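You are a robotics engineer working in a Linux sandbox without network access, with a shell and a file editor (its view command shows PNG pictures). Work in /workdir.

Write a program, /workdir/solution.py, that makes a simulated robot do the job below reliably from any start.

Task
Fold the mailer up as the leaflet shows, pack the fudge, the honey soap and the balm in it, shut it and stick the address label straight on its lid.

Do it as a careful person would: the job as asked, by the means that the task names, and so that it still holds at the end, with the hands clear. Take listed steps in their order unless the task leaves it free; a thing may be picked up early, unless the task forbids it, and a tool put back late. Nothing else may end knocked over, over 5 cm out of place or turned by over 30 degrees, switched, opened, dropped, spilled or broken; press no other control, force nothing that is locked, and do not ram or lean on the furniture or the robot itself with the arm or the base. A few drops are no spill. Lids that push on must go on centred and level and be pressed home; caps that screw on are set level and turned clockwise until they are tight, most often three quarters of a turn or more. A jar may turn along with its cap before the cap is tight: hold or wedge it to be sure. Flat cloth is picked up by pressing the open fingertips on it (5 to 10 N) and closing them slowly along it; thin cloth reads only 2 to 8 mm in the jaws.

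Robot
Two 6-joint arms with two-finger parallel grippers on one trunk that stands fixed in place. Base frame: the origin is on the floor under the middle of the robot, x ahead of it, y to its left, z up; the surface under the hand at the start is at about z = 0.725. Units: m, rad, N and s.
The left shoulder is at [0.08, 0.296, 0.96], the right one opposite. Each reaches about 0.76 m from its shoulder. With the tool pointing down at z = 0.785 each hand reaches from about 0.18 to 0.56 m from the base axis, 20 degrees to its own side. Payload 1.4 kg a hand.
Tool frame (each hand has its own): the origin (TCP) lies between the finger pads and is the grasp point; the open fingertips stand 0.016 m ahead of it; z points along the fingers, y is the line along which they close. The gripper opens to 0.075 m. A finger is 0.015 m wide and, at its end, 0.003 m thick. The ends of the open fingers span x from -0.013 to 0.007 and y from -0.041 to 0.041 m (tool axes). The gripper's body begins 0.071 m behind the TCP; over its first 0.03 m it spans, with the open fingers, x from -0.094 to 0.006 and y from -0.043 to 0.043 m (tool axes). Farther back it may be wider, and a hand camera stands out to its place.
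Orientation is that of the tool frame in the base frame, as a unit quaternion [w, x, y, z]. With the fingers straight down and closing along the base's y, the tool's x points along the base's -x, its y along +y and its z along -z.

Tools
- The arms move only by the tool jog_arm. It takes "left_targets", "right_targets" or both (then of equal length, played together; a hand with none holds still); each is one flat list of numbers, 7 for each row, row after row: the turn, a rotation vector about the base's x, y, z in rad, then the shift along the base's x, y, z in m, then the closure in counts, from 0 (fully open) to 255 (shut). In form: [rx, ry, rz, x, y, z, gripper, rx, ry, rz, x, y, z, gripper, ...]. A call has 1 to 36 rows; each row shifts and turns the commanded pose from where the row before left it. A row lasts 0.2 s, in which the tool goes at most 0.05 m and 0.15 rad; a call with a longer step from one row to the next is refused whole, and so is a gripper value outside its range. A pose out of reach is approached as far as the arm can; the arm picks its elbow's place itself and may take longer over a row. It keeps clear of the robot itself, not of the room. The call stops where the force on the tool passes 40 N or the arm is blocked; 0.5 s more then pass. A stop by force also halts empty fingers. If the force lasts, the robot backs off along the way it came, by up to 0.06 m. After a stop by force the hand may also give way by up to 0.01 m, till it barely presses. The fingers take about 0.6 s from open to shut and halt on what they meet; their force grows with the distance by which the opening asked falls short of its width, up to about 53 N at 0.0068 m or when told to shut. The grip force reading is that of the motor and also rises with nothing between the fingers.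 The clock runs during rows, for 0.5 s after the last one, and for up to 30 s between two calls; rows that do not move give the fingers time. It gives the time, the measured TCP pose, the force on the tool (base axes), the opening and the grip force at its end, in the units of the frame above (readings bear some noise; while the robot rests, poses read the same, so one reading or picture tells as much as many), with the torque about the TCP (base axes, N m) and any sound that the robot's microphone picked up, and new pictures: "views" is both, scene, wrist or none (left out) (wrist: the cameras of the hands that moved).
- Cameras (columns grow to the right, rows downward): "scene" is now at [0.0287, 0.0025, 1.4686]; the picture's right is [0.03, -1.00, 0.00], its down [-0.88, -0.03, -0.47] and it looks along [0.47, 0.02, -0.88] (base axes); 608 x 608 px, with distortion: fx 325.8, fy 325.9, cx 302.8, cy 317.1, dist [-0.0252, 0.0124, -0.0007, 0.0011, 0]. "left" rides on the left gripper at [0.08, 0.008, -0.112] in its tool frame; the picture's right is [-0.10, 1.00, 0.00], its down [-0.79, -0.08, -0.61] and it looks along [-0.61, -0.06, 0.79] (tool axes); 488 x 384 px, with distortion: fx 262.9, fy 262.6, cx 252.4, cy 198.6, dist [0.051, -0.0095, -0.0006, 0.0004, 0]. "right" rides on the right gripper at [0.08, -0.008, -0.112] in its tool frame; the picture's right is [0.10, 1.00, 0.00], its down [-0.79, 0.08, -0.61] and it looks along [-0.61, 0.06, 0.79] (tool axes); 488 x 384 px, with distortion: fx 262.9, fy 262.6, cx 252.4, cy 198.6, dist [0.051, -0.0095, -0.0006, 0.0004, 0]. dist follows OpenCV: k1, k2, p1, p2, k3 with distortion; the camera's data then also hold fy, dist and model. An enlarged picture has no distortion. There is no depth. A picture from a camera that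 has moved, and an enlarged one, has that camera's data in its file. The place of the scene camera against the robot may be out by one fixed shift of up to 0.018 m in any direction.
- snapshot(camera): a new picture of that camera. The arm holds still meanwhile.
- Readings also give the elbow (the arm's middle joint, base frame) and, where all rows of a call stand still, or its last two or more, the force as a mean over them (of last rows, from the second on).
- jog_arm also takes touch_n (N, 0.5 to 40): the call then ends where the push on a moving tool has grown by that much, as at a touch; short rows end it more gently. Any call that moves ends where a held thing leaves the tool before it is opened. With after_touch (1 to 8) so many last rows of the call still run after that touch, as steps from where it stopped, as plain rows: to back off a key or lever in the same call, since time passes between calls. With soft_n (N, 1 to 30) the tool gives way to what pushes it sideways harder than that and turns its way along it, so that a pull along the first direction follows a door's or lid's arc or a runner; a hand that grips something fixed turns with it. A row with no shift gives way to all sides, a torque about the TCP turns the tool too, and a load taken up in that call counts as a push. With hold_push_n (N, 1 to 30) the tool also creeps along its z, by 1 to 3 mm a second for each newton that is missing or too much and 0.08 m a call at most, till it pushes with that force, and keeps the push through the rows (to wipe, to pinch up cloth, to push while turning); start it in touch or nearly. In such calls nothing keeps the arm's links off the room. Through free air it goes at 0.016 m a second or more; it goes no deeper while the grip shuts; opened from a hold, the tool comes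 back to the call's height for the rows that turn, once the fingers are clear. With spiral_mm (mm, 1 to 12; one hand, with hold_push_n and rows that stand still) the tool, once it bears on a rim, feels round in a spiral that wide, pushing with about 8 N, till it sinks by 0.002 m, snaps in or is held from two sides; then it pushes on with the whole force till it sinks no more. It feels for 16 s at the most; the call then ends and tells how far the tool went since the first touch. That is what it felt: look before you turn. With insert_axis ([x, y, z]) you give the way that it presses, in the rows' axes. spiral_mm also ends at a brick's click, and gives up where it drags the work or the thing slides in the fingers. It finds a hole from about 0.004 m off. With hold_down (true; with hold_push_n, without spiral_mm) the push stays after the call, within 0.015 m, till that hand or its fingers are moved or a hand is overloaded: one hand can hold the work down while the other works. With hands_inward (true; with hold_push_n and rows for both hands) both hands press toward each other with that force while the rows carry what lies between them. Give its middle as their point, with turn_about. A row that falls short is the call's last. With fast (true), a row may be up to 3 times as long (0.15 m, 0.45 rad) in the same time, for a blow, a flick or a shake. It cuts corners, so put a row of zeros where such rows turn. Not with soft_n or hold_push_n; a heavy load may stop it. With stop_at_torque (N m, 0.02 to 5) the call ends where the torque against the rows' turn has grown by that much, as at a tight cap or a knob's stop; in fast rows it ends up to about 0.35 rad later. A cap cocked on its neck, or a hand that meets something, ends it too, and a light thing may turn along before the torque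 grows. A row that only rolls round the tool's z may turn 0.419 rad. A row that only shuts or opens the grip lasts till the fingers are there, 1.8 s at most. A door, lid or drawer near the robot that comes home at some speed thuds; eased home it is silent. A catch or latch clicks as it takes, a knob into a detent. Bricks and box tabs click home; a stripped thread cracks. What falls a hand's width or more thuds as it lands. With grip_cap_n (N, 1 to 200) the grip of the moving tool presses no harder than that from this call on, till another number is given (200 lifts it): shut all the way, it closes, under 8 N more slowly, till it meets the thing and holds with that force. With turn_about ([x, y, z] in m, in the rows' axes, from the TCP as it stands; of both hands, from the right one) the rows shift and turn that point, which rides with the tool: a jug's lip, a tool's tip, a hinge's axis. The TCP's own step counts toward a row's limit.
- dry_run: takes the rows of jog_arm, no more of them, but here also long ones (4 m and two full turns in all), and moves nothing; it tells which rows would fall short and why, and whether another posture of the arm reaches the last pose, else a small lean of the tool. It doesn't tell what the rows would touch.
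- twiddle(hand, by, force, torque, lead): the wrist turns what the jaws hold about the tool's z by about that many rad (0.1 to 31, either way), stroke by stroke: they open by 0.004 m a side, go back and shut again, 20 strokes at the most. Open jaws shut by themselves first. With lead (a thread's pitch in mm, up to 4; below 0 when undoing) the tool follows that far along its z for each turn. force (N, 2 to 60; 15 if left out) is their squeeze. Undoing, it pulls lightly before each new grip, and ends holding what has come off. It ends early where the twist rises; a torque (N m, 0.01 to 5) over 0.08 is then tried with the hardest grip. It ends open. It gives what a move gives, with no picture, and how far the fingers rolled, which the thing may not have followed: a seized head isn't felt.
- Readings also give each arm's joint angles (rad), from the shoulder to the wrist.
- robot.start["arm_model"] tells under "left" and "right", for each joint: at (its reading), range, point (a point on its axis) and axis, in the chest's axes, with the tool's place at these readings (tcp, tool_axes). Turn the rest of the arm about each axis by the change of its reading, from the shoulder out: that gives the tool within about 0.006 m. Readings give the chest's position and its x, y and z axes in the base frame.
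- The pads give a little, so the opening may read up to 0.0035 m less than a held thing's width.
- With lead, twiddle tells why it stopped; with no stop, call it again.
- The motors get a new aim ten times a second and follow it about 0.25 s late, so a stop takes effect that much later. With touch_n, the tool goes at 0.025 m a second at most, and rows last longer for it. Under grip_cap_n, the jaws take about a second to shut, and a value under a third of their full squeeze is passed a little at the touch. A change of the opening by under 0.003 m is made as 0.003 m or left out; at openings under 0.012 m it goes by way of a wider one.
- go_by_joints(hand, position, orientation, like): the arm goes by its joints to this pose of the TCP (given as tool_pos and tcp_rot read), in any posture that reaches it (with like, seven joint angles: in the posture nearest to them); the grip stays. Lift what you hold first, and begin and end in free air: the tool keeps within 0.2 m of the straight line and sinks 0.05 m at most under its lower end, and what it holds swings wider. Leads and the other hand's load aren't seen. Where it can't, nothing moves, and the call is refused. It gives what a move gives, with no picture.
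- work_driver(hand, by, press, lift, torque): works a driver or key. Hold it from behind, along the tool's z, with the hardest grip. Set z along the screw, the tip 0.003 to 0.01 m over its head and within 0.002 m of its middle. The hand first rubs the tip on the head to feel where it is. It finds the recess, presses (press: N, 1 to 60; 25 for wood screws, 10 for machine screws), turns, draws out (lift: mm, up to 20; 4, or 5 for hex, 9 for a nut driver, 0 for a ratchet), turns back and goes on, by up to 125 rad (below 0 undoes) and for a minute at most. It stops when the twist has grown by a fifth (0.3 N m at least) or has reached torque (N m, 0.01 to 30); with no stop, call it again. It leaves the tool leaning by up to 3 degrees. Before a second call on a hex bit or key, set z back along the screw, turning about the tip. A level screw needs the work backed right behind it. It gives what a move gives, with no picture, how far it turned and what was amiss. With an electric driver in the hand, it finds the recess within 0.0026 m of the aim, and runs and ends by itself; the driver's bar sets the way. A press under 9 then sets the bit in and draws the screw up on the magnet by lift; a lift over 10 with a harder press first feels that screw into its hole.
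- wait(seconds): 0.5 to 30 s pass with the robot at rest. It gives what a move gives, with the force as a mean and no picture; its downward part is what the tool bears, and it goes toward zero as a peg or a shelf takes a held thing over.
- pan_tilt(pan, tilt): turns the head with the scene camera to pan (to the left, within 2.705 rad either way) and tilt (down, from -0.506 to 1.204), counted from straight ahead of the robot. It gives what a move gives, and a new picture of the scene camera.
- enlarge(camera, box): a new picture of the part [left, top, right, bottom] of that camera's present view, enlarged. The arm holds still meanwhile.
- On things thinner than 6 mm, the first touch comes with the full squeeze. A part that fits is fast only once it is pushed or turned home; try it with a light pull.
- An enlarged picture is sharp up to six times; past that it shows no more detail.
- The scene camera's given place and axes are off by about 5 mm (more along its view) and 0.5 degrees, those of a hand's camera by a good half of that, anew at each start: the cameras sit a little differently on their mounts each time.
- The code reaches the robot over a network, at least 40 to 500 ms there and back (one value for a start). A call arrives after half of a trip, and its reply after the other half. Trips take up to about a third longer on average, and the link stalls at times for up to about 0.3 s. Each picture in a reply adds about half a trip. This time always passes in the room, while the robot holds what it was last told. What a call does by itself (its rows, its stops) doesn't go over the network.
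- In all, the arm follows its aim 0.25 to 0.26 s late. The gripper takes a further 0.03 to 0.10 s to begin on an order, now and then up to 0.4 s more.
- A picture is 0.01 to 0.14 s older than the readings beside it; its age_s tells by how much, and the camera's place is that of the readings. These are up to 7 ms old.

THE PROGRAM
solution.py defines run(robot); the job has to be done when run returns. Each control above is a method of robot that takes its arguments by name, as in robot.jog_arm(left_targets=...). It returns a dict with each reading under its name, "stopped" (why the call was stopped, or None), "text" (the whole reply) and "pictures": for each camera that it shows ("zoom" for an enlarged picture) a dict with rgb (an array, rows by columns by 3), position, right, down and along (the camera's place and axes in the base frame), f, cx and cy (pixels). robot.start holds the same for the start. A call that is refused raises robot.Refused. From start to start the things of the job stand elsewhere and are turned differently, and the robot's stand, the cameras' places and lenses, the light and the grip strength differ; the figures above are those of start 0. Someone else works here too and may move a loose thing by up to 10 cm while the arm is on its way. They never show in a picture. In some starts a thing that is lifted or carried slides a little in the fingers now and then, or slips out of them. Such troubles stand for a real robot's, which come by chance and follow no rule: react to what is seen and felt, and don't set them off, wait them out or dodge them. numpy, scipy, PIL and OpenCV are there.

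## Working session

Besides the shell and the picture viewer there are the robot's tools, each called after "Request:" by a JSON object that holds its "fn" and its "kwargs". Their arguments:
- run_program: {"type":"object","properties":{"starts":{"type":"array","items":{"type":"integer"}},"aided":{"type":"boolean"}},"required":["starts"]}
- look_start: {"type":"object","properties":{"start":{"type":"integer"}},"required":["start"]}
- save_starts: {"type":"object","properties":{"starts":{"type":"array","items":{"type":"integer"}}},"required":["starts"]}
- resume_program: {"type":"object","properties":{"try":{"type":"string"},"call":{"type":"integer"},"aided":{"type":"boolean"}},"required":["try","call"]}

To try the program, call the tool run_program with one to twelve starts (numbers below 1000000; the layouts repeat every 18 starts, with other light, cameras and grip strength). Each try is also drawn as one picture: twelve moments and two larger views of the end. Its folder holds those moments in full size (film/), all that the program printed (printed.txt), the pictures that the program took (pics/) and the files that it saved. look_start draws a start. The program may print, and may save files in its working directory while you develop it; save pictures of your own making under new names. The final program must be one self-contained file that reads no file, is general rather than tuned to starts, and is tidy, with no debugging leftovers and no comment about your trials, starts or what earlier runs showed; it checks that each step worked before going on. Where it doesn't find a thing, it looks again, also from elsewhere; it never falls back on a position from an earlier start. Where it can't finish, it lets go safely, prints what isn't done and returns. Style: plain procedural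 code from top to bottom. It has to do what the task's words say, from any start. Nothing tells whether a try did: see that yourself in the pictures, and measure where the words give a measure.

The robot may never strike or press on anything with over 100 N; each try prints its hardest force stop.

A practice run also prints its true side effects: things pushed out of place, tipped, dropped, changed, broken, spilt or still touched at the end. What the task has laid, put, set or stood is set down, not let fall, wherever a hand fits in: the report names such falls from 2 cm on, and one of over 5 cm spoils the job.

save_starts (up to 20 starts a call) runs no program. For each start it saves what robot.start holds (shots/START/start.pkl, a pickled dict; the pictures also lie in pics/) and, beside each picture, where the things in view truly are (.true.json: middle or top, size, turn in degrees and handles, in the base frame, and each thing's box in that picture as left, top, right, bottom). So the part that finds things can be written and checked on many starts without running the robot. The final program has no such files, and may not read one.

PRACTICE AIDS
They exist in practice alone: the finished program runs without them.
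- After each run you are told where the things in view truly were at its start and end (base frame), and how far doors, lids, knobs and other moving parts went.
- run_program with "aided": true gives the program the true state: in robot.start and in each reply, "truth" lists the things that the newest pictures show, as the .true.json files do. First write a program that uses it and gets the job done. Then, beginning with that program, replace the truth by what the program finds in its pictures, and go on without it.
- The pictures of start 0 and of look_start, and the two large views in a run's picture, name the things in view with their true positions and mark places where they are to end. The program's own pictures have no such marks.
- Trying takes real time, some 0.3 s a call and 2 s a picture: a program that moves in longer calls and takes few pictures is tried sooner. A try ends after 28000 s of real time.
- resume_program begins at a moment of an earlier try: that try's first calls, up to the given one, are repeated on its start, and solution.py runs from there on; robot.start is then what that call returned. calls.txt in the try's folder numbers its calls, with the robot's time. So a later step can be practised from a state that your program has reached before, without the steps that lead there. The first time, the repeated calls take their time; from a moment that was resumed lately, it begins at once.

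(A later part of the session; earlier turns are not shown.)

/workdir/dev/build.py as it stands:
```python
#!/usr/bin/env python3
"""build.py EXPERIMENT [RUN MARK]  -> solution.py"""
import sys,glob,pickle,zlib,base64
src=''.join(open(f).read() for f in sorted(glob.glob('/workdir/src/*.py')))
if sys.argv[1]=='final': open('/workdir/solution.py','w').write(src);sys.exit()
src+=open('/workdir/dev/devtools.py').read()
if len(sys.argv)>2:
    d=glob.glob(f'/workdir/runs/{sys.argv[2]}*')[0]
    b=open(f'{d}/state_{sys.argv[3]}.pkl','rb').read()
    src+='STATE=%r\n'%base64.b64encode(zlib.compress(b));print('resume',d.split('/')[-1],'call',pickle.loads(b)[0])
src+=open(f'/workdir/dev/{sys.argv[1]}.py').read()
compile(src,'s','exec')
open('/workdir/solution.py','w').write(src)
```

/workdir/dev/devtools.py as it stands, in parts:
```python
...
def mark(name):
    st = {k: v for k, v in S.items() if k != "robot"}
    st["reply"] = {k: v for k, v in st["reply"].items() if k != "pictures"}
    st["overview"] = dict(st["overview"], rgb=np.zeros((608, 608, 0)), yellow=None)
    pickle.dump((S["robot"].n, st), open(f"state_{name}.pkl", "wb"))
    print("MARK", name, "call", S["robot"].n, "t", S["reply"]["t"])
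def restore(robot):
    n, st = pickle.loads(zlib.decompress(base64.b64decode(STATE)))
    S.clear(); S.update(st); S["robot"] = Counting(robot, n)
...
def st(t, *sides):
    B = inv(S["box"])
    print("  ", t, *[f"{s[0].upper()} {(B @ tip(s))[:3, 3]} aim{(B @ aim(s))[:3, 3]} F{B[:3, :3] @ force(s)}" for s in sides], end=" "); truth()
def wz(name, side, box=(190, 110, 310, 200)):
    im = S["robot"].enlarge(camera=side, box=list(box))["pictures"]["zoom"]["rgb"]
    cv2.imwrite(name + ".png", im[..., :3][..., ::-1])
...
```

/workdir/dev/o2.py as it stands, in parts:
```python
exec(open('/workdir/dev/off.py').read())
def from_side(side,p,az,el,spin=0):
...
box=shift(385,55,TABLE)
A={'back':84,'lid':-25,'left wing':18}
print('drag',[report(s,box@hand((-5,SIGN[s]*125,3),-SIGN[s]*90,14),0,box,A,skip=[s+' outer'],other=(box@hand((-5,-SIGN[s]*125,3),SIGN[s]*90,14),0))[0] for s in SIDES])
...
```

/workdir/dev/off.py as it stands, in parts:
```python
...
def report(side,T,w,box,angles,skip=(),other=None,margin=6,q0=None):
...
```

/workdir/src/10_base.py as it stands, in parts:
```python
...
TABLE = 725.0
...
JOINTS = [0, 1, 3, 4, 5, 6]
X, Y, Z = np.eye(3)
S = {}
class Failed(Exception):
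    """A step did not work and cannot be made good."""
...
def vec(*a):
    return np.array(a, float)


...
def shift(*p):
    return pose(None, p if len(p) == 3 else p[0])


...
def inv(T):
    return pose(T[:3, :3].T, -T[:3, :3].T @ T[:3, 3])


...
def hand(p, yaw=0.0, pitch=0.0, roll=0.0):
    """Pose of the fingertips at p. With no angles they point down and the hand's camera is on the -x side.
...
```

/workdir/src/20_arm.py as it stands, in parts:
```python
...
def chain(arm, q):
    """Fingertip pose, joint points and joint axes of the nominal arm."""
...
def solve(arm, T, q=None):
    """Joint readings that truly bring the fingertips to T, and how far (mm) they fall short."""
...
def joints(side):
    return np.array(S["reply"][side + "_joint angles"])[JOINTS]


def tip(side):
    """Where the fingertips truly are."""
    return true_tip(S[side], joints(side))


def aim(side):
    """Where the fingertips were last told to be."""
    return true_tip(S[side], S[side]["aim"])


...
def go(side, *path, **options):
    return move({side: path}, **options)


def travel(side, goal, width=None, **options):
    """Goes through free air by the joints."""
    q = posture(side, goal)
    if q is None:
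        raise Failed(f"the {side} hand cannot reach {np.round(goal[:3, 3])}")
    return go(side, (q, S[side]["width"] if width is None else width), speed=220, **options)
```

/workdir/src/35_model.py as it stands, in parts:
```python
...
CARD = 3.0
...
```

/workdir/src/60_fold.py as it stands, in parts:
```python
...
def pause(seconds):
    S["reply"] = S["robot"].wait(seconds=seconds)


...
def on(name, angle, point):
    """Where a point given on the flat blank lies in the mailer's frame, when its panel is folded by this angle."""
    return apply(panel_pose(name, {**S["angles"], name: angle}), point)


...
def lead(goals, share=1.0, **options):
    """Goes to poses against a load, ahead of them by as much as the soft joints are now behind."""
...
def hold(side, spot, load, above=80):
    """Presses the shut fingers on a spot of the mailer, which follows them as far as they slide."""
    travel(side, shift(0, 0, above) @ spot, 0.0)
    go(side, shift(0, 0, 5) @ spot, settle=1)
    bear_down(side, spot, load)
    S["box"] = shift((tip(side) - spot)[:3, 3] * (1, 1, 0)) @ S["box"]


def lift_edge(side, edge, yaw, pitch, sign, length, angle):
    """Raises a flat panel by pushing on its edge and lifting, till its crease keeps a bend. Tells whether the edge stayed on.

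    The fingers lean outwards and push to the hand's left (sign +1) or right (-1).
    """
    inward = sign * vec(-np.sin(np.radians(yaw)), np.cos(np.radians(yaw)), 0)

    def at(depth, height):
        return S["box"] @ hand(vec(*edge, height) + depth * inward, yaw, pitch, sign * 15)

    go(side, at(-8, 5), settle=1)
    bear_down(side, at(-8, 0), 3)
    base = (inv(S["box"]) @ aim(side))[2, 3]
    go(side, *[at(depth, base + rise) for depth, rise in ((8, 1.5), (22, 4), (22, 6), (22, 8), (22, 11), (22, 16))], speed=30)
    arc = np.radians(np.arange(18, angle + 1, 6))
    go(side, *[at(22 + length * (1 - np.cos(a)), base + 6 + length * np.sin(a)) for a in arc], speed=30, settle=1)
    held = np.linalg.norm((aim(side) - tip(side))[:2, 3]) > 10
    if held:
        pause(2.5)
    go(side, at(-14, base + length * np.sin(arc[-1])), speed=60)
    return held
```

```bash
cd /workdir; head -50 runs/041_start0/printed.txt
```

```text
0 [-274.552    1.822] 0.5454701757026111 0.008465386726065893 free 5.141401644370665 2.2022337266030574 -0.050878714922906444 0.22298905077127215
1 [ 5.563 -6.45 ] 0.8530790895382663 0.011497955231571155 free -9.293865602557846 2.7212219838806484 0.062281415199173885 0.443250748989198
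2 [-131.112   -7.124] 0.7539688497588781 0.017960136185904974 free -1.0827752208323327 4.452289978762999 -0.004906781815694372 0.6053354280546823
3 [-18.427   0.575] 0.3963956551316445 0.10137614933791322 free 13.849782300211963 5.462669962763928 -0.05052086990761041 0.35502719809419747
4 [-13.426  -0.2  ] 0.11847930136692113 0.11067578472812123 free 2.0420097650287103 4.357474736058665 0.008712105086428671 0.09451892399047156
5 [-10.702   0.126] 0.06807587883643149 0.050753577433839014 free -2.043393546553113 6.061146993340565 0.004230472462702168 0.04088204532152099
[[  4.99  32.73 -34.24  12.35 -28.59  -6.91   0.17  -7.14  -3.09   0.23   0.04   0.13]
 [  1.52  31.96 -25.46 -13.23  18.88  -3.17   1.35  -8.01  -2.85   0.77  -0.55   0.23]
 [  8.25  31.96 -32.79  63.98 -67.23  30.12  -1.36  -6.92  -3.84  -0.63   0.84  -0.22]
 [  1.86  37.75 -37.98  28.87   6.38  -7.47   0.38  -5.69  -2.58   0.12  -0.24   0.2 ]
 [  4.58  35.76 -32.15  -8.46  -4.11   2.56   0.61  -6.81  -1.91   1.01  -0.17   0.16]
 [  7.53  34.25 -33.05  35.42 -36.36   5.96  -0.72  -5.31  -2.     0.4    0.37   0.05]
 [  5.18  33.58 -34.39  29.89 -37.44   5.08  -0.05  -5.48  -2.41   0.13   0.18   0.07]
 [  4.6   38.6  -42.99   9.68  20.3   -9.71   1.59  -5.61  -1.64   0.86  -0.62   0.31]
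 [  3.18  34.8  -34.51  -3.01  43.45  -7.36   1.71  -6.96  -3.56  -0.12  -0.71   0.2 ]
 [  8.67  32.41 -31.64  50.91 -23.24  22.36  -0.51  -5.84  -3.42  -0.53   0.24  -0.14]
 [  6.63  27.11 -31.38   6.93 -55.54  15.87  -0.75  -4.57  -1.17   0.79   0.61  -0.04]
 [  4.3   31.52 -29.52  -1.85  37.38 -20.63   1.66  -6.49  -3.28  -0.09  -0.73   0.24]
 [  4.04  31.69 -34.38 -13.69 -17.55  -3.21   0.11  -5.68  -1.4    1.07   0.02   0.21]
 [  2.49  30.93 -29.53  46.45  29.33   3.63   1.61  -6.95  -4.01  -0.62  -0.71   0.07]
 [  8.24  30.83 -30.72  56.52 -16.24   6.73  -0.37  -5.45  -2.66  -0.11   0.14   0.08]
 [  5.99  30.69 -27.4   43.88  14.54   2.79   0.76  -6.83  -3.43  -0.25  -0.32   0.07]
 [  8.71  37.96 -37.35   2.7  -19.01  11.89  -0.34  -6.74  -1.77   1.12   0.33   0.15]
 [  9.98  31.25 -31.93   1.26 -38.45  18.44  -0.32  -6.25  -2.93   0.06   0.34  -0.04]
 [  5.35  31.19 -29.63  72.09 -56.41   8.69  -0.07  -6.4   -4.29  -1.05   0.29  -0.13]
 [  7.15  34.78 -43.42   3.61 -27.74   6.61   0.12  -5.56  -1.59   0.96   0.17   0.17]
 [  3.73  31.63 -30.33   7.41   9.42   5.74   0.8   -7.8   -3.98  -0.2   -0.27   0.07]
 [  7.15  30.57 -27.07  47.5  -30.58   8.61  -0.25  -7.12  -4.04  -0.67   0.18  -0.03]
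 [  2.81  35.56 -36.57  35.28  15.78  -2.95   0.86  -5.26  -1.9    0.47  -0.35   0.19]
 [  5.8   28.52 -29.74  87.69 -30.55  19.82   0.31  -5.57  -3.88  -1.02   0.06  -0.17]
 [  1.49  -7.64   7.73   4.17   1.6   -9.55   0.01  -0.7   -0.45  -0.02   0.07   0.04]
 [  5.23 -14.36   2.26  16.39   3.73  -2.83  -0.04   0.05  -0.61  -0.5   -0.01  -0.05]
 [ 10.09  -5.16  -1.49  11.56   6.62   8.98  -0.14  -0.12   0.37   0.37   0.13  -0.02]
 [  7.31  -9.78   0.9    9.94   7.82   6.19   0.48  -0.19  -0.19  -0.03  -0.2   -0.02]
 [  7.49  -9.85  -3.85  16.68   2.39  -4.56   0.01   0.51   0.8    0.38  -0.06   0.08]
 [  3.43 -12.98   1.15  11.16   4.68   3.39  -0.1    0.5    0.1   -0.25  -0.07   0.01]
 [  6.09  -8.05  -9.37  20.7   -4.    -7.02  -0.18   0.92   0.81   0.12  -0.03   0.04]
 [  3.72  -9.87   4.43   9.    -5.82  -7.37  -0.05  -0.31  -0.2    0.     0.08   0.03]
 [  5.73  -9.9   -2.09  19.07  -3.16  -7.2   -0.21   0.2    0.33   0.16   0.07   0.04]
 [  6.3   -8.96   0.92   5.99   4.66   4.19   0.08  -0.06  -0.7   -0.52  -0.02  -0.07]
 [  3.97  -6.61   0.63  10.07  -1.7   -8.05   0.03  -0.64  -0.68  -0.23   0.07   0.01]
 [  4.11 -12.58  -3.28  20.55  -1.39  -8.66   0.23  -0.08  -1.    -0.77  -0.11  -0.02]
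 [  5.01  -9.91  -6.48  20.64   7.69   2.95  -0.42   0.51   0.49   0.09   0.11  -0.03]
 [  2.01  -4.47  -6.64  17.99   5.46   0.92  -0.4    0.28   0.85   0.49   0.11   0.04]]
```

```bash
cd /workdir; python3 - <<'EOF'
import re
s=open('src/60_fold.py').read()
i=s.index('def lift_edge')
s=s[:i]+'''def loaded(side, T, push, sag):
    """Joint aims that make the soft arm rest at T while it pushes with this force (N). sag is its lag in free air."""
    q, short = solve(S[side], T, joints(side))
    if short > 8:
        raise Failed(f"the {side} hand cannot reach {np.round(T[:3, 3])}")
    now, points, axes = chain(S[side], q)
    return q + sag + np.cross(axes, (now[:3, 3] - points) / 1e3) @ push / STIFFNESS


def lift_edge(side, edge, yaw, pitch, sign, length, angle):
    """Raises a flat panel by pushing on its edge and lifting, till its crease keeps a bend. Tells whether the edge stayed on.

    The fingers lean outwards and push to the hand's left (sign +1) or right (-1).
    """
    inward = sign * vec(-np.sin(np.radians(yaw)), np.cos(np.radians(yaw)), 0)
    push = S["box"][:3, :3] @ inward

    def at(depth, height):
        return S["box"] @ hand(vec(*edge, height) + depth * inward, yaw, pitch, sign * 15)

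    def place():
        p = (inv(S["box"]) @ tip(side))[:3, 3] - (*edge, 0)
        return p @ inward, p[2]

    go(side, at(-9, 14), settle=1)
    lead({side: at(-9, 7)}, speed=40, settle=1)
    sag = S[side]["aim"] - joints(side)
    go(side, loaded(side, at(-9, 0), -3 * Z, sag), speed=30, settle=1); st("down", side)
    ground = place()[1]
    go(side, loaded(side, at(-3, ground), 4 * push, sag), loaded(side, at(-3, ground), 9 * push, sag), speed=30, settle=1); st("in", side)
    depth = place()[0]
    for a in np.radians((4, 8, 12, 18, 24, 30, 36)):
        go(side, loaded(side, at(depth + length * (1 - np.cos(a)), ground + length * np.sin(a)), 9 * push + 3 * Z, sag), speed=30); st(round(np.degrees(a)), side)
    held = np.linalg.norm((aim(side) - tip(side))[:2, 3]) > 10
    if held:
        pause(2.5)
    go(side, at(-14, length * np.sin(a)), speed=60)
    return held
'''
open('src/60_fold.py','w').write(s)
s=open('src/10_base.py').read()
s=s.replace("X, Y, Z = np.eye(3)","STIFFNESS = np.array([200, 200, 130, 18, 13, 11.0])\nX, Y, Z = np.eye(3)")
open('src/10_base.py','w').write(s)
EOF
cat > dev/x7.py <<'EOF'
def run(robot):
    restore(robot)
    s, o = "right", "left"
    travel(s, S["box"] @ hand((-130, -25, 90), 90, 5, -15), 0.0)
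    hold(o, S["box"] @ hand((20, -10, CARD), -90, 14, 0), 24)
    mark("held")
    print("held", lift_edge(s, (-118.7, -25), 90, 5, -1, 62, 36)); st("lifted", s, o); mark("flift")
EOF
python3 - <<'EOF'
exec(open('/workdir/dev/off.py').read())
B=shift(400,25,TABLE);A={'back':78,'lid':-27,'left wing':18}
H=B@hand((20,-10,3),-90,14,0)
print(report('left',H,0,B,A,skip=('floor',))[0])
for th,lean in((0,15),(70,30),(110,39),(147,48)):
    S['angles']=A;p=on('front',th,(-103.5,-25,-3)) if th else (-122,-25,1)
    print(th,report('right',B@hand(p,90,10,-lean),0,B,{**A,'front':th},skip=('front',),other=(H,0))[0])
EOF
python3 dev/build.py x7 039 far
```

```text
j4:52
0 j3:57, other 45 wrist/wrist
70 j3:56, other 27 plate/wrist
110 j3:55, other 12 plate/wrist
147 j5:52, other 18 fA/plate
resume 039_start0 call 184
```

Request:
{"fn": "resume_program", "kwargs": {"try": "039_start0", "call": 184, "aided": true}}

```text
start 0: the program ran to its end; ended at 312 s after 31 calls; force stops 0; side effects: gift is still touched; picture: runs/042_start0/film.png
truly, at the start (base frame, m): mailer middle [0.406, -0.031, 0.726], turned -90.0 degrees; fudge middle [0.55, 0.192, 0.734], turned 158.0 degrees; mailer inside top [0.41, -0.031, 0.728], turned -90.0 degrees; honey soap middle [0.38, 0.367, 0.734], turned -55.0 degrees; balm middle [0.502, 0.295, 0.734], turned 175.0 degrees; address label middle [0.464, -0.336, 0.8], turned -123.0 degrees; mailer left inner wall middle [0.405, 0.164, 0.726], turned to 0.0 degrees (shut 90.0, open 0.0); mailer left wall top middle [0.405, 0.129, 0.726], turned to 0.0 degrees (shut 90.0, open 0.0); mailer left outer wall middle [0.406, 0.094, 0.726], turned to -0.0 degrees (shut 90.0, open 0.0); label feeder middle [0.498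, -0.358, 0.762], turned -123.0 degrees; mailer left front ear middle [0.319, 0.084, 0.726], turned to -0.0 degrees (shut 90.0, open 0.0); mailer left back ear middle [0.492, 0.085, 0.726], turned to 0.0 degrees (shut 90.0, open 0.0); mailer left lid wing middle [0.58, 0.075, 0.726], turned to 0.0 degrees (shut 90.0, open 0.0); mailer front wall middle [0.318, -0.031, 0.726], turned to 0.0 degrees (shut 90.0, open 0.0); mailer right inner wall middle [0.406, -0.225, 0.726], turned to 0.0 degrees (shut 90.0, open 0.0); mailer back wall middle [0.494, -0.03, 0.726], turned to -0.0 degrees (shut 90.0, open 0.0)
truly, at the end (base frame, m): mailer middle [0.381, 0.025, 0.726], turned -88.0 degrees; fudge middle [0.441, 0.343, 0.734], turned -106.0 degrees; mailer inside top [0.385, 0.026, 0.728], turned -88.0 degrees; honey soap middle [0.379, 0.367, 0.734], turned -55.0 degrees; balm middle [0.501, 0.289, 0.734], turned 175.0 degrees; address label middle [0.464, -0.336, 0.8], turned -123.0 degrees; mailer back wall middle [0.444, 0.028, 0.757], turned to 77.4 degrees (shut 90.0, open 0.0); mailer front wall middle [0.293, 0.022, 0.726], turned to -0.0 degrees (shut 90.0, open 0.0); mailer right front ear middle [0.299, -0.093, 0.727], turned to 0.0 degrees (shut 90.0, open 0.0); mailer right back ear middle [0.454, -0.086, 0.755], turned to -13.2 degrees (shut 90.0, open 0.0); mailer lid middle [0.485, 0.03, 0.831], turned to -25.6 degrees (shut 90.0, open 0.0); mailer right outer wall middle [0.386, -0.099, 0.726], turned to 0.0 degrees (shut 90.0, open 0.0); mailer left back ear middle [0.443, 0.143, 0.755], turned to -9.8 degrees (shut 90.0, open 0.0); mailer left outer wall middle [0.376, 0.15, 0.727], turned to 0.3 degrees (shut 90.0, open 0.0); mailer left front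 ear middle [0.289, 0.137, 0.727], turned to 0.1 degrees (shut 90.0, open 0.0); mailer right lid wing middle [0.489, -0.076, 0.832], turned to 0.1 degrees (shut 90.0, open 0.0)
truly, parts that move: mailer left inner wall turns from 90 (shut) to 0 (open) degrees: 0 at the start, 0 to 0 on the way, -0 at the end; mailer left wall top turns from 90 (shut) to 0 (open) degrees: 0 at the start, 0 to 0.9 on the way, 0.9 at the end; mailer left outer wall turns from 90 (shut) to 0 (open) degrees: -0 at the start, -0 to 0.3 on the way, 0.3 at the end; mailer left front ear turns from 90 (shut) to 0 (open) degrees: -0 at the start, -0 to 0.1 on the way, 0.1 at the end; mailer left back ear turns from 90 (shut) to 0 (open) degrees: 0 at the start, -9.8 to 0 on the way, -9.8 at the end; mailer left lid wing turns from 90 (shut) to 0 (open) degrees: 0 at the start, 0 to 17.7 on the way, 17.7 at the end; mailer front wall turns from 90 (shut) to 0 (open) degrees: 0 at the start, 0 to 0.2 on the way, -0 at the end; mailer right inner wall turns from 90 (shut) to 0 (open) degrees: 0 at the start, 0 to 0 on the way, -0 at the end
MARK held call 193 t 293.7
   down R [-129.9  -27.7   -0.6] aim[-133.2  -27.4   -1.5] F[-1.6 -0.7  8.8] T 197  box[378, 26, 726],-88,0 B=78 Lbe=-10 L=-26 Rbe=-13
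   in R [-114.9  -24.6    2.7] aim[-94.  -19.1  13.1] F[-6.8  0.5  4.8] T 199  box[381, 25, 726],-88,0 B=77 Lbe=-10 L=-26 Rbe=-13
   4 R [-84.3 -15.5  17.3] aim[-83.3 -16.9  21.5] F[-0.9 -0.1 -2.1] T 201  box[381, 25, 726],-88,0 B=77 Lbe=-10 L=-26 Rbe=-13
   8 R [-83.4 -15.3  22. ] aim[-82.9 -17.   25.8] F[-0.   2.4 -2.4] T 203  box[381, 25, 726],-88,0 B=77 Lbe=-10 L=-26 Rbe=-13
   12 R [-82.8 -15.1  26.1] aim[-82.2 -17.   30.1] F[ 0.1  0.6 -2.9] T 205  box[381, 25, 726],-88,0 B=77 Lbe=-10 L=-26 Rbe=-13
   18 R [-80.4 -15.6  32.4] aim[-80.5 -17.2  36.4] F[ 0.   1.5 -1.3] T 207  box[381, 25, 726],-88,0 B=77 Lbe=-10 L=-26 Rbe=-13
   24 R [-78.1 -16.5  38.3] aim[-78.1 -17.2  42.6] F[-0.2  0.5 -2.8] T 209  box[381, 25, 726],-88,0 B=77 Lbe=-10 L=-26 Rbe=-13
   30 R [-74.5 -16.8  45. ] aim[-75.1 -17.3  48.5] F[ 0.3  1.3 -1.5] T 211  box[381, 25, 726],-88,0 B=77 Lbe=-10 L=-26 Rbe=-13
   36 R [-70.5 -17.1  50.3] aim[-71.5 -17.4  54.1] F[ 0.   0.3 -2.2] T 213  box[381, 25, 726],-88,0 B=77 Lbe=-10 L=-26 Rbe=-13
held False
   lifted R [-129.7  -25.4   33. ] aim[-132.7  -25.    36.4] F[ 0.1  1.2 -1. ] L [ 22.8 -10.5   1.9] aim[ 19.6 -16.7  -6.9] F[-1.3  2.3 22.3] T 215  box[381, 25, 726],-88,0 B=77 Lbe=-10 L=-26 Rbe=-13
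MARK flift call 215 t 311.4
```

```bash
cd /workdir; python3 - <<'EOF'
s=open('src/60_fold.py').read()
i=s.index('    go(side, at(-9, 14), settle=1)')
s=s[:i]+'''    go(side, at(-8, 14), settle=1)
    lead({side: at(-8, 7)}, speed=40, settle=1)
    sag = S[side]["aim"] - joints(side); st("above", side)
    go(side, loaded(side, at(-8, 1), -3 * Z, sag), speed=30, settle=1); st("down", side)
    ground = place()[1]
    for ahead, down in ((4, 7), (9, 12), (9, 8), (9, 4), (9, 0), (9, -3)):
        go(side, loaded(side, at(-1, ground), ahead * push - down * Z, sag), speed=30, settle=1); st((ahead, down), side)
    wz("a0", side)
    depth = place()[0]
    for a in np.radians((4, 8, 12, 18, 24, 30, 36)):
        go(side, loaded(side, at(depth + length * (1 - np.cos(a)), ground + length * np.sin(a)), 9 * push + 3 * Z, sag), speed=30); st(round(np.degrees(a)), side)
    held = np.linalg.norm((aim(side) - tip(side))[:2, 3]) > 10
    if held:
        pause(2.5)
    go(side, at(-14, length * np.sin(a)), speed=60)
    return held
'''
open('src/60_fold.py','w').write(s)
EOF
cat > dev/x7.py <<'EOF'
def run(robot):
    restore(robot)
    s, o = "right", "left"
    print("held", lift_edge(s, (-118.7, -25), 90, 5, -1, 62, 36)); st("lifted", s, o); mark("flift")
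EOF
python3 dev/build.py x7 042 held
```

```text
resume 042_start0 call 193
```

Request:
{"fn": "resume_program", "kwargs": {"try": "042_start0", "call": 193, "aided": true}}

```text
start 0: the program ran to its end; ended at 319 s after 34 calls; force stops 0; side effects: gift is still touched; picture: runs/043_start0/film.png
truly, at the start (base frame, m): mailer middle [0.406, -0.031, 0.726], turned -90.0 degrees; fudge middle [0.55, 0.192, 0.734], turned 158.0 degrees; mailer inside top [0.41, -0.031, 0.728], turned -90.0 degrees; honey soap middle [0.38, 0.367, 0.734], turned -55.0 degrees; balm middle [0.502, 0.295, 0.734], turned 175.0 degrees; address label middle [0.464, -0.336, 0.8], turned -123.0 degrees; mailer left inner wall middle [0.405, 0.164, 0.726], turned to 0.0 degrees (shut 90.0, open 0.0); mailer left wall top middle [0.405, 0.129, 0.726], turned to 0.0 degrees (shut 90.0, open 0.0); mailer left outer wall middle [0.406, 0.094, 0.726], turned to -0.0 degrees (shut 90.0, open 0.0); label feeder middle [0.498, -0.358, 0.762], turned -123.0 degrees; mailer left front ear middle [0.319, 0.084, 0.726], turned to -0.0 degrees (shut 90.0, open 0.0); mailer left back ear middle [0.492, 0.085, 0.726], turned to 0.0 degrees (shut 90.0, open 0.0); mailer left lid wing middle [0.58, 0.075, 0.726], turned to 0.0 degrees (shut 90.0, open 0.0); mailer front wall middle [0.318, -0.031, 0.726], turned to 0.0 degrees (shut 90.0, open 0.0); mailer right inner wall middle [0.406, -0.225, 0.726], turned to 0.0 degrees (shut 90.0, open 0.0); mailer back wall middle [0.494, -0.03, 0.726], turned to -0.0 degrees (shut 90.0, open 0.0)
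truly, at the end (base frame, m): mailer middle [0.384, 0.025, 0.726], turned -87.0 degrees; fudge middle [0.441, 0.343, 0.734], turned -106.0 degrees; mailer inside top [0.388, 0.025, 0.728], turned -87.0 degrees; honey soap middle [0.379, 0.367, 0.734], turned -55.0 degrees; balm middle [0.501, 0.289, 0.734], turned 175.0 degrees; address label middle [0.464, -0.336, 0.8], turned -123.0 degrees; mailer back wall middle [0.448, 0.028, 0.757], turned to 77.1 degrees (shut 90.0, open 0.0); mailer front wall middle [0.297, 0.02, 0.727], turned to 0.1 degrees (shut 90.0, open 0.0); mailer right front ear middle [0.304, -0.095, 0.727], turned to 0.0 degrees (shut 90.0, open 0.0); mailer right back ear middle [0.459, -0.086, 0.755], turned to -13.2 degrees (shut 90.0, open 0.0); mailer lid middle [0.489, 0.03, 0.831], turned to -25.5 degrees (shut 90.0, open 0.0); mailer right outer wall middle [0.391, -0.1, 0.726], turned to 0.0 degrees (shut 90.0, open 0.0); mailer left back ear middle [0.446, 0.142, 0.755], turned to -9.9 degrees (shut 90.0, open 0.0); mailer left outer wall middle [0.378, 0.149, 0.727], turned to 0.6 degrees (shut 90.0, open 0.0); mailer left front ear middle [0.292, 0.135, 0.727], turned to 0.2 degrees (shut 90.0, open 0.0); mailer right wall top middle [0.392, -0.135, 0.727], turned to 0.4 degrees (shut 90.0, open 0.0)
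truly, parts that move: mailer left inner wall turns from 90 (shut) to 0 (open) degrees: 0 at the start, 0 to 0 on the way, -0 at the end; mailer left wall top turns from 90 (shut) to 0 (open) degrees: 0 at the start, 0 to 0.9 on the way, 0.9 at the end; mailer left outer wall turns from 90 (shut) to 0 (open) degrees: -0 at the start, -0 to 0.6 on the way, 0.6 at the end; mailer left front ear turns from 90 (shut) to 0 (open) degrees: -0 at the start, -0 to 0.2 on the way, 0.2 at the end; mailer left back ear turns from 90 (shut) to 0 (open) degrees: 0 at the start, -9.9 to 0 on the way, -9.9 at the end; mailer left lid wing turns from 90 (shut) to 0 (open) degrees: 0 at the start, 0 to 17.7 on the way, 17.7 at the end; mailer front wall turns from 90 (shut) to 0 (open) degrees: 0 at the start, 0 to 1.2 on the way, 0.1 at the end; mailer right inner wall turns from 90 (shut) to 0 (open) degrees: 0 at the start, 0 to 0 on the way, -0 at the end
   above R [-126.9  -25.5    7. ] aim[-129.4  -25.5    8.8] F[-1.3 -2.5  1.7] T 196  box[378, 26, 726],-88,0 B=78 Lbe=-10 L=-26 Rbe=-13
   down R [-129.1  -27.    -0.1] aim[-132.8  -27.3   -0.3] F[-0.4 -0.6  5.4] T 198  box[378, 26, 726],-88,0 B=78 Lbe=-10 L=-26 Rbe=-13
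   (4, 7) R [-125.9  -29.    -1.1] aim[-117.4  -27.4   -1.1] F[-8.5 -0.3 18.4] T 200  box[378, 26, 726],-88,0 B=78 Lbe=-10 L=-26 Rbe=-13
   (9, 12) R [-125.3  -30.1   -1.3] aim[-106.9  -27.8   -0.3] F[-13.1  -0.4  21.3] T 202  box[378, 26, 726],-88,0 B=78 Lbe=-10 L=-26 Rbe=-13
   (9, 8) R [-124.9  -29.7   -0.8] aim[-102.   -24.7    4.3] F[-10.    2.5  16.5] T 204  box[378, 26, 726],-88,0 B=78 Lbe=-10 L=-26 Rbe=-13
   (9, 4) R [-116.4  -27.8    0.3] aim[-97.3 -21.8   9. ] F[-7.3 -2.   1.9] T 206  box[380, 26, 726],-88,0 B=77 Lbe=-10 L=-26 Rbe=-13
   (9, 0) R [-113.7  -26.     2.5] aim[-92.5 -18.9  13.8] F[-7.5 -1.2 -0.9] T 208  box[382, 25, 726],-87,0 B=77 F=1 Lbe=-10 L=-26 Rbe=-13
   (9, -3) R [-90.3 -16.5  12.5] aim[-89.  -16.8  17.5] F[ 0.9  2.4 -0.1] T 210  box[384, 25, 726],-87,0 B=77 Lbe=-10 L=-26 Rbe=-13
   4 R [-56.1 -16.5  21.4] aim[-58.1 -16.1  23.2] F[-1.7 -2.2  1.2] T 213  box[384, 25, 726],-87,0 B=77 Lbe=-10 L=-26 Rbe=-13
   8 R [-56.2 -17.2  23.4] aim[-57.7 -16.2  27.5] F[-0.8 -1.7 -1. ] T 215  box[384, 25, 726],-87,0 B=77 Lbe=-10 L=-26 Rbe=-13
   12 R [-56.  -16.8  27.5] aim[-57.  -16.3  31.8] F[-0.5 -1.1 -1.6] T 217  box[384, 25, 726],-87,0 B=77 Lbe=-10 L=-26 Rbe=-13
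   18 R [-53.9 -16.4  33.6] aim[-55.4 -16.4  38.1] F[-0.  -0.5 -2.6] T 219  box[384, 25, 726],-87,0 B=77 Lbe=-10 L=-26 Rbe=-13
   24 R [-51.9 -15.6  40.3] aim[-53.  -16.5  44.3] F[-0.  -1.1 -1.4] T 221  box[384, 25, 726],-87,0 B=77 Lbe=-10 L=-26 Rbe=-13
   30 R [-48.5 -17.1  46.4] aim[-50.  -16.6  50.2] F[ 0.1  0.1 -2.1] T 223  box[384, 25, 726],-87,0 B=77 Lbe=-10 L=-26 Rbe=-13
   36 R [-45.  -15.4  52. ] aim[-46.4 -16.7  55.8] F[ 0.1  0.9 -1.5] T 225  box[384, 25, 726],-87,0 B=77 Lbe=-10 L=-26 Rbe=-13
held False
   lifted R [-130.1  -25.5   33.5] aim[-132.7  -25.    36.4] F[-0.5 -1.5 -0.6] L [ 25.5 -11.8   2.1] aim[ 19.6 -16.7  -6.9] F[-0.6  1.7 21.2] T 227  box[384, 25, 726],-87,0 B=77 Lbe=-10 L=-26 Rbe=-13
MARK flift call 227 t 319.0
```

```bash
cd /workdir; grep -l "def prise" runs/*/solution.py; f=$(grep -l "def prise" runs/*/solution.py | tail -1); awk '/^def prise/{p=1} p&&/^def /&&!/prise/{exit} p' $f; grep -n "prise(" runs/*/solution.py | grep -v "def " | cut -c1-200
```

```text
runs/020_start0/solution.py
runs/021_start0/solution.py
runs/022_start0/solution.py
runs/023_start0/solution.py
runs/024_start0/solution.py
runs/025_start0/solution.py
runs/026_start0/solution.py
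runs/027_start0/solution.py
runs/028_start0/solution.py
runs/029_start0/solution.py
runs/030_start0/solution.py
runs/031_start0/solution.py
runs/032_start0/solution.py
runs/033_start0/solution.py
runs/034_start0/solution.py
runs/035_start0/solution.py
runs/036_start0/solution.py
runs/037_start0/solution.py
runs/038_start0/solution.py
def prise(side, heel, yaw, finger, span, stroke, squeeze=9.0, load=20.0):
    """One stroke that raises a panel: a fingertip stands at heel, the other closes on the edge and the hand rolls over."""
    foot = S["box"] @ hand((*heel, CARD), yaw)
    axis = np.cross(finger * foot[:3, 1], Z)
    foot = turn(axis, -1.5, foot[:3, 3]) @ foot
    spot = finger_at(foot, -finger, OPEN)
    go(side, (shift(0, 0, 45) @ spot, OPEN), shift(0, 0, 5) @ spot, speed=150, settle=1, grip_cap_n=200)
    bear_down(side, spot, load)
    foot = shift(aim(side)[:3, 3] - spot[:3, 3]) @ foot
    go(side, (finger_at(foot, -finger, span), span - 25), grip_cap_n=squeeze, settle=3); w0 = opening(side)
    rolled = [turn(axis, a, foot[:3, 3]) @ foot for a in np.linspace(0, stroke, int(stroke / 6) + 2)]
    go(side, *[finger_at(T, -finger, span) for T in rolled], speed=100); print("   w", w0, opening(side), S["reply"][side + "_gripper_force"], force(side), end=""); truth()
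    pause(3); print("   w", opening(side), end=""); truth("held")
    go(side, (finger_at(rolled[-1], -finger, OPEN), OPEN), grip_cap_n=200, speed=40)
    go(side, shift(0, 0, 15) @ aim(side), speed=60)
    go(side, shift(0, 0, 60) @ spot, speed=120)


runs/020_start0/solution.py:750:    prise("left", (84, 78), (84, 142.3), 45)
runs/021_start0/solution.py:760:    prise("left", (84, 78), (84, 142.3), 45, 25)
runs/022_start0/solution.py:758:    prise("left", (84, 78), (84, 142.3), 45, 25, 15); park("left"); truth("free"); look_at_mailer(**{"left back ear": 25}); show()
runs/022_start0/solution.py:759:    prise("left", (-84, 78), (-84, 142.3), 45, 0, 9); park("left"); truth("free"); look_at_mailer(**{"left front ear": 25}); show()
runs/022_start0/solution.py:760:    prise("right", (-84, -78), (-84, -142.3), 45, 0, 15); park("right"); truth("free"); look_at_mailer(**{"right front ear": 25}); show()
runs/022_start0/solution.py:761:    prise("right", (84, -78), (84, -142.3), 45, 25, 9, lean=3); park("right"); truth("free"); look_at_mailer(**{"right back ear": 25}); show()
runs/023_start0/solution.py:792:        prise(s, (-47, -35), 90, 1, tilt, 9.5 + 62 * np.cos(np.radians(th)), stroke, last)
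runs/024_start0/solution.py:819:        prise(s, (0, 158), 0, 1, 5 + 61 * np.cos(np.radians(th)), stroke)
```

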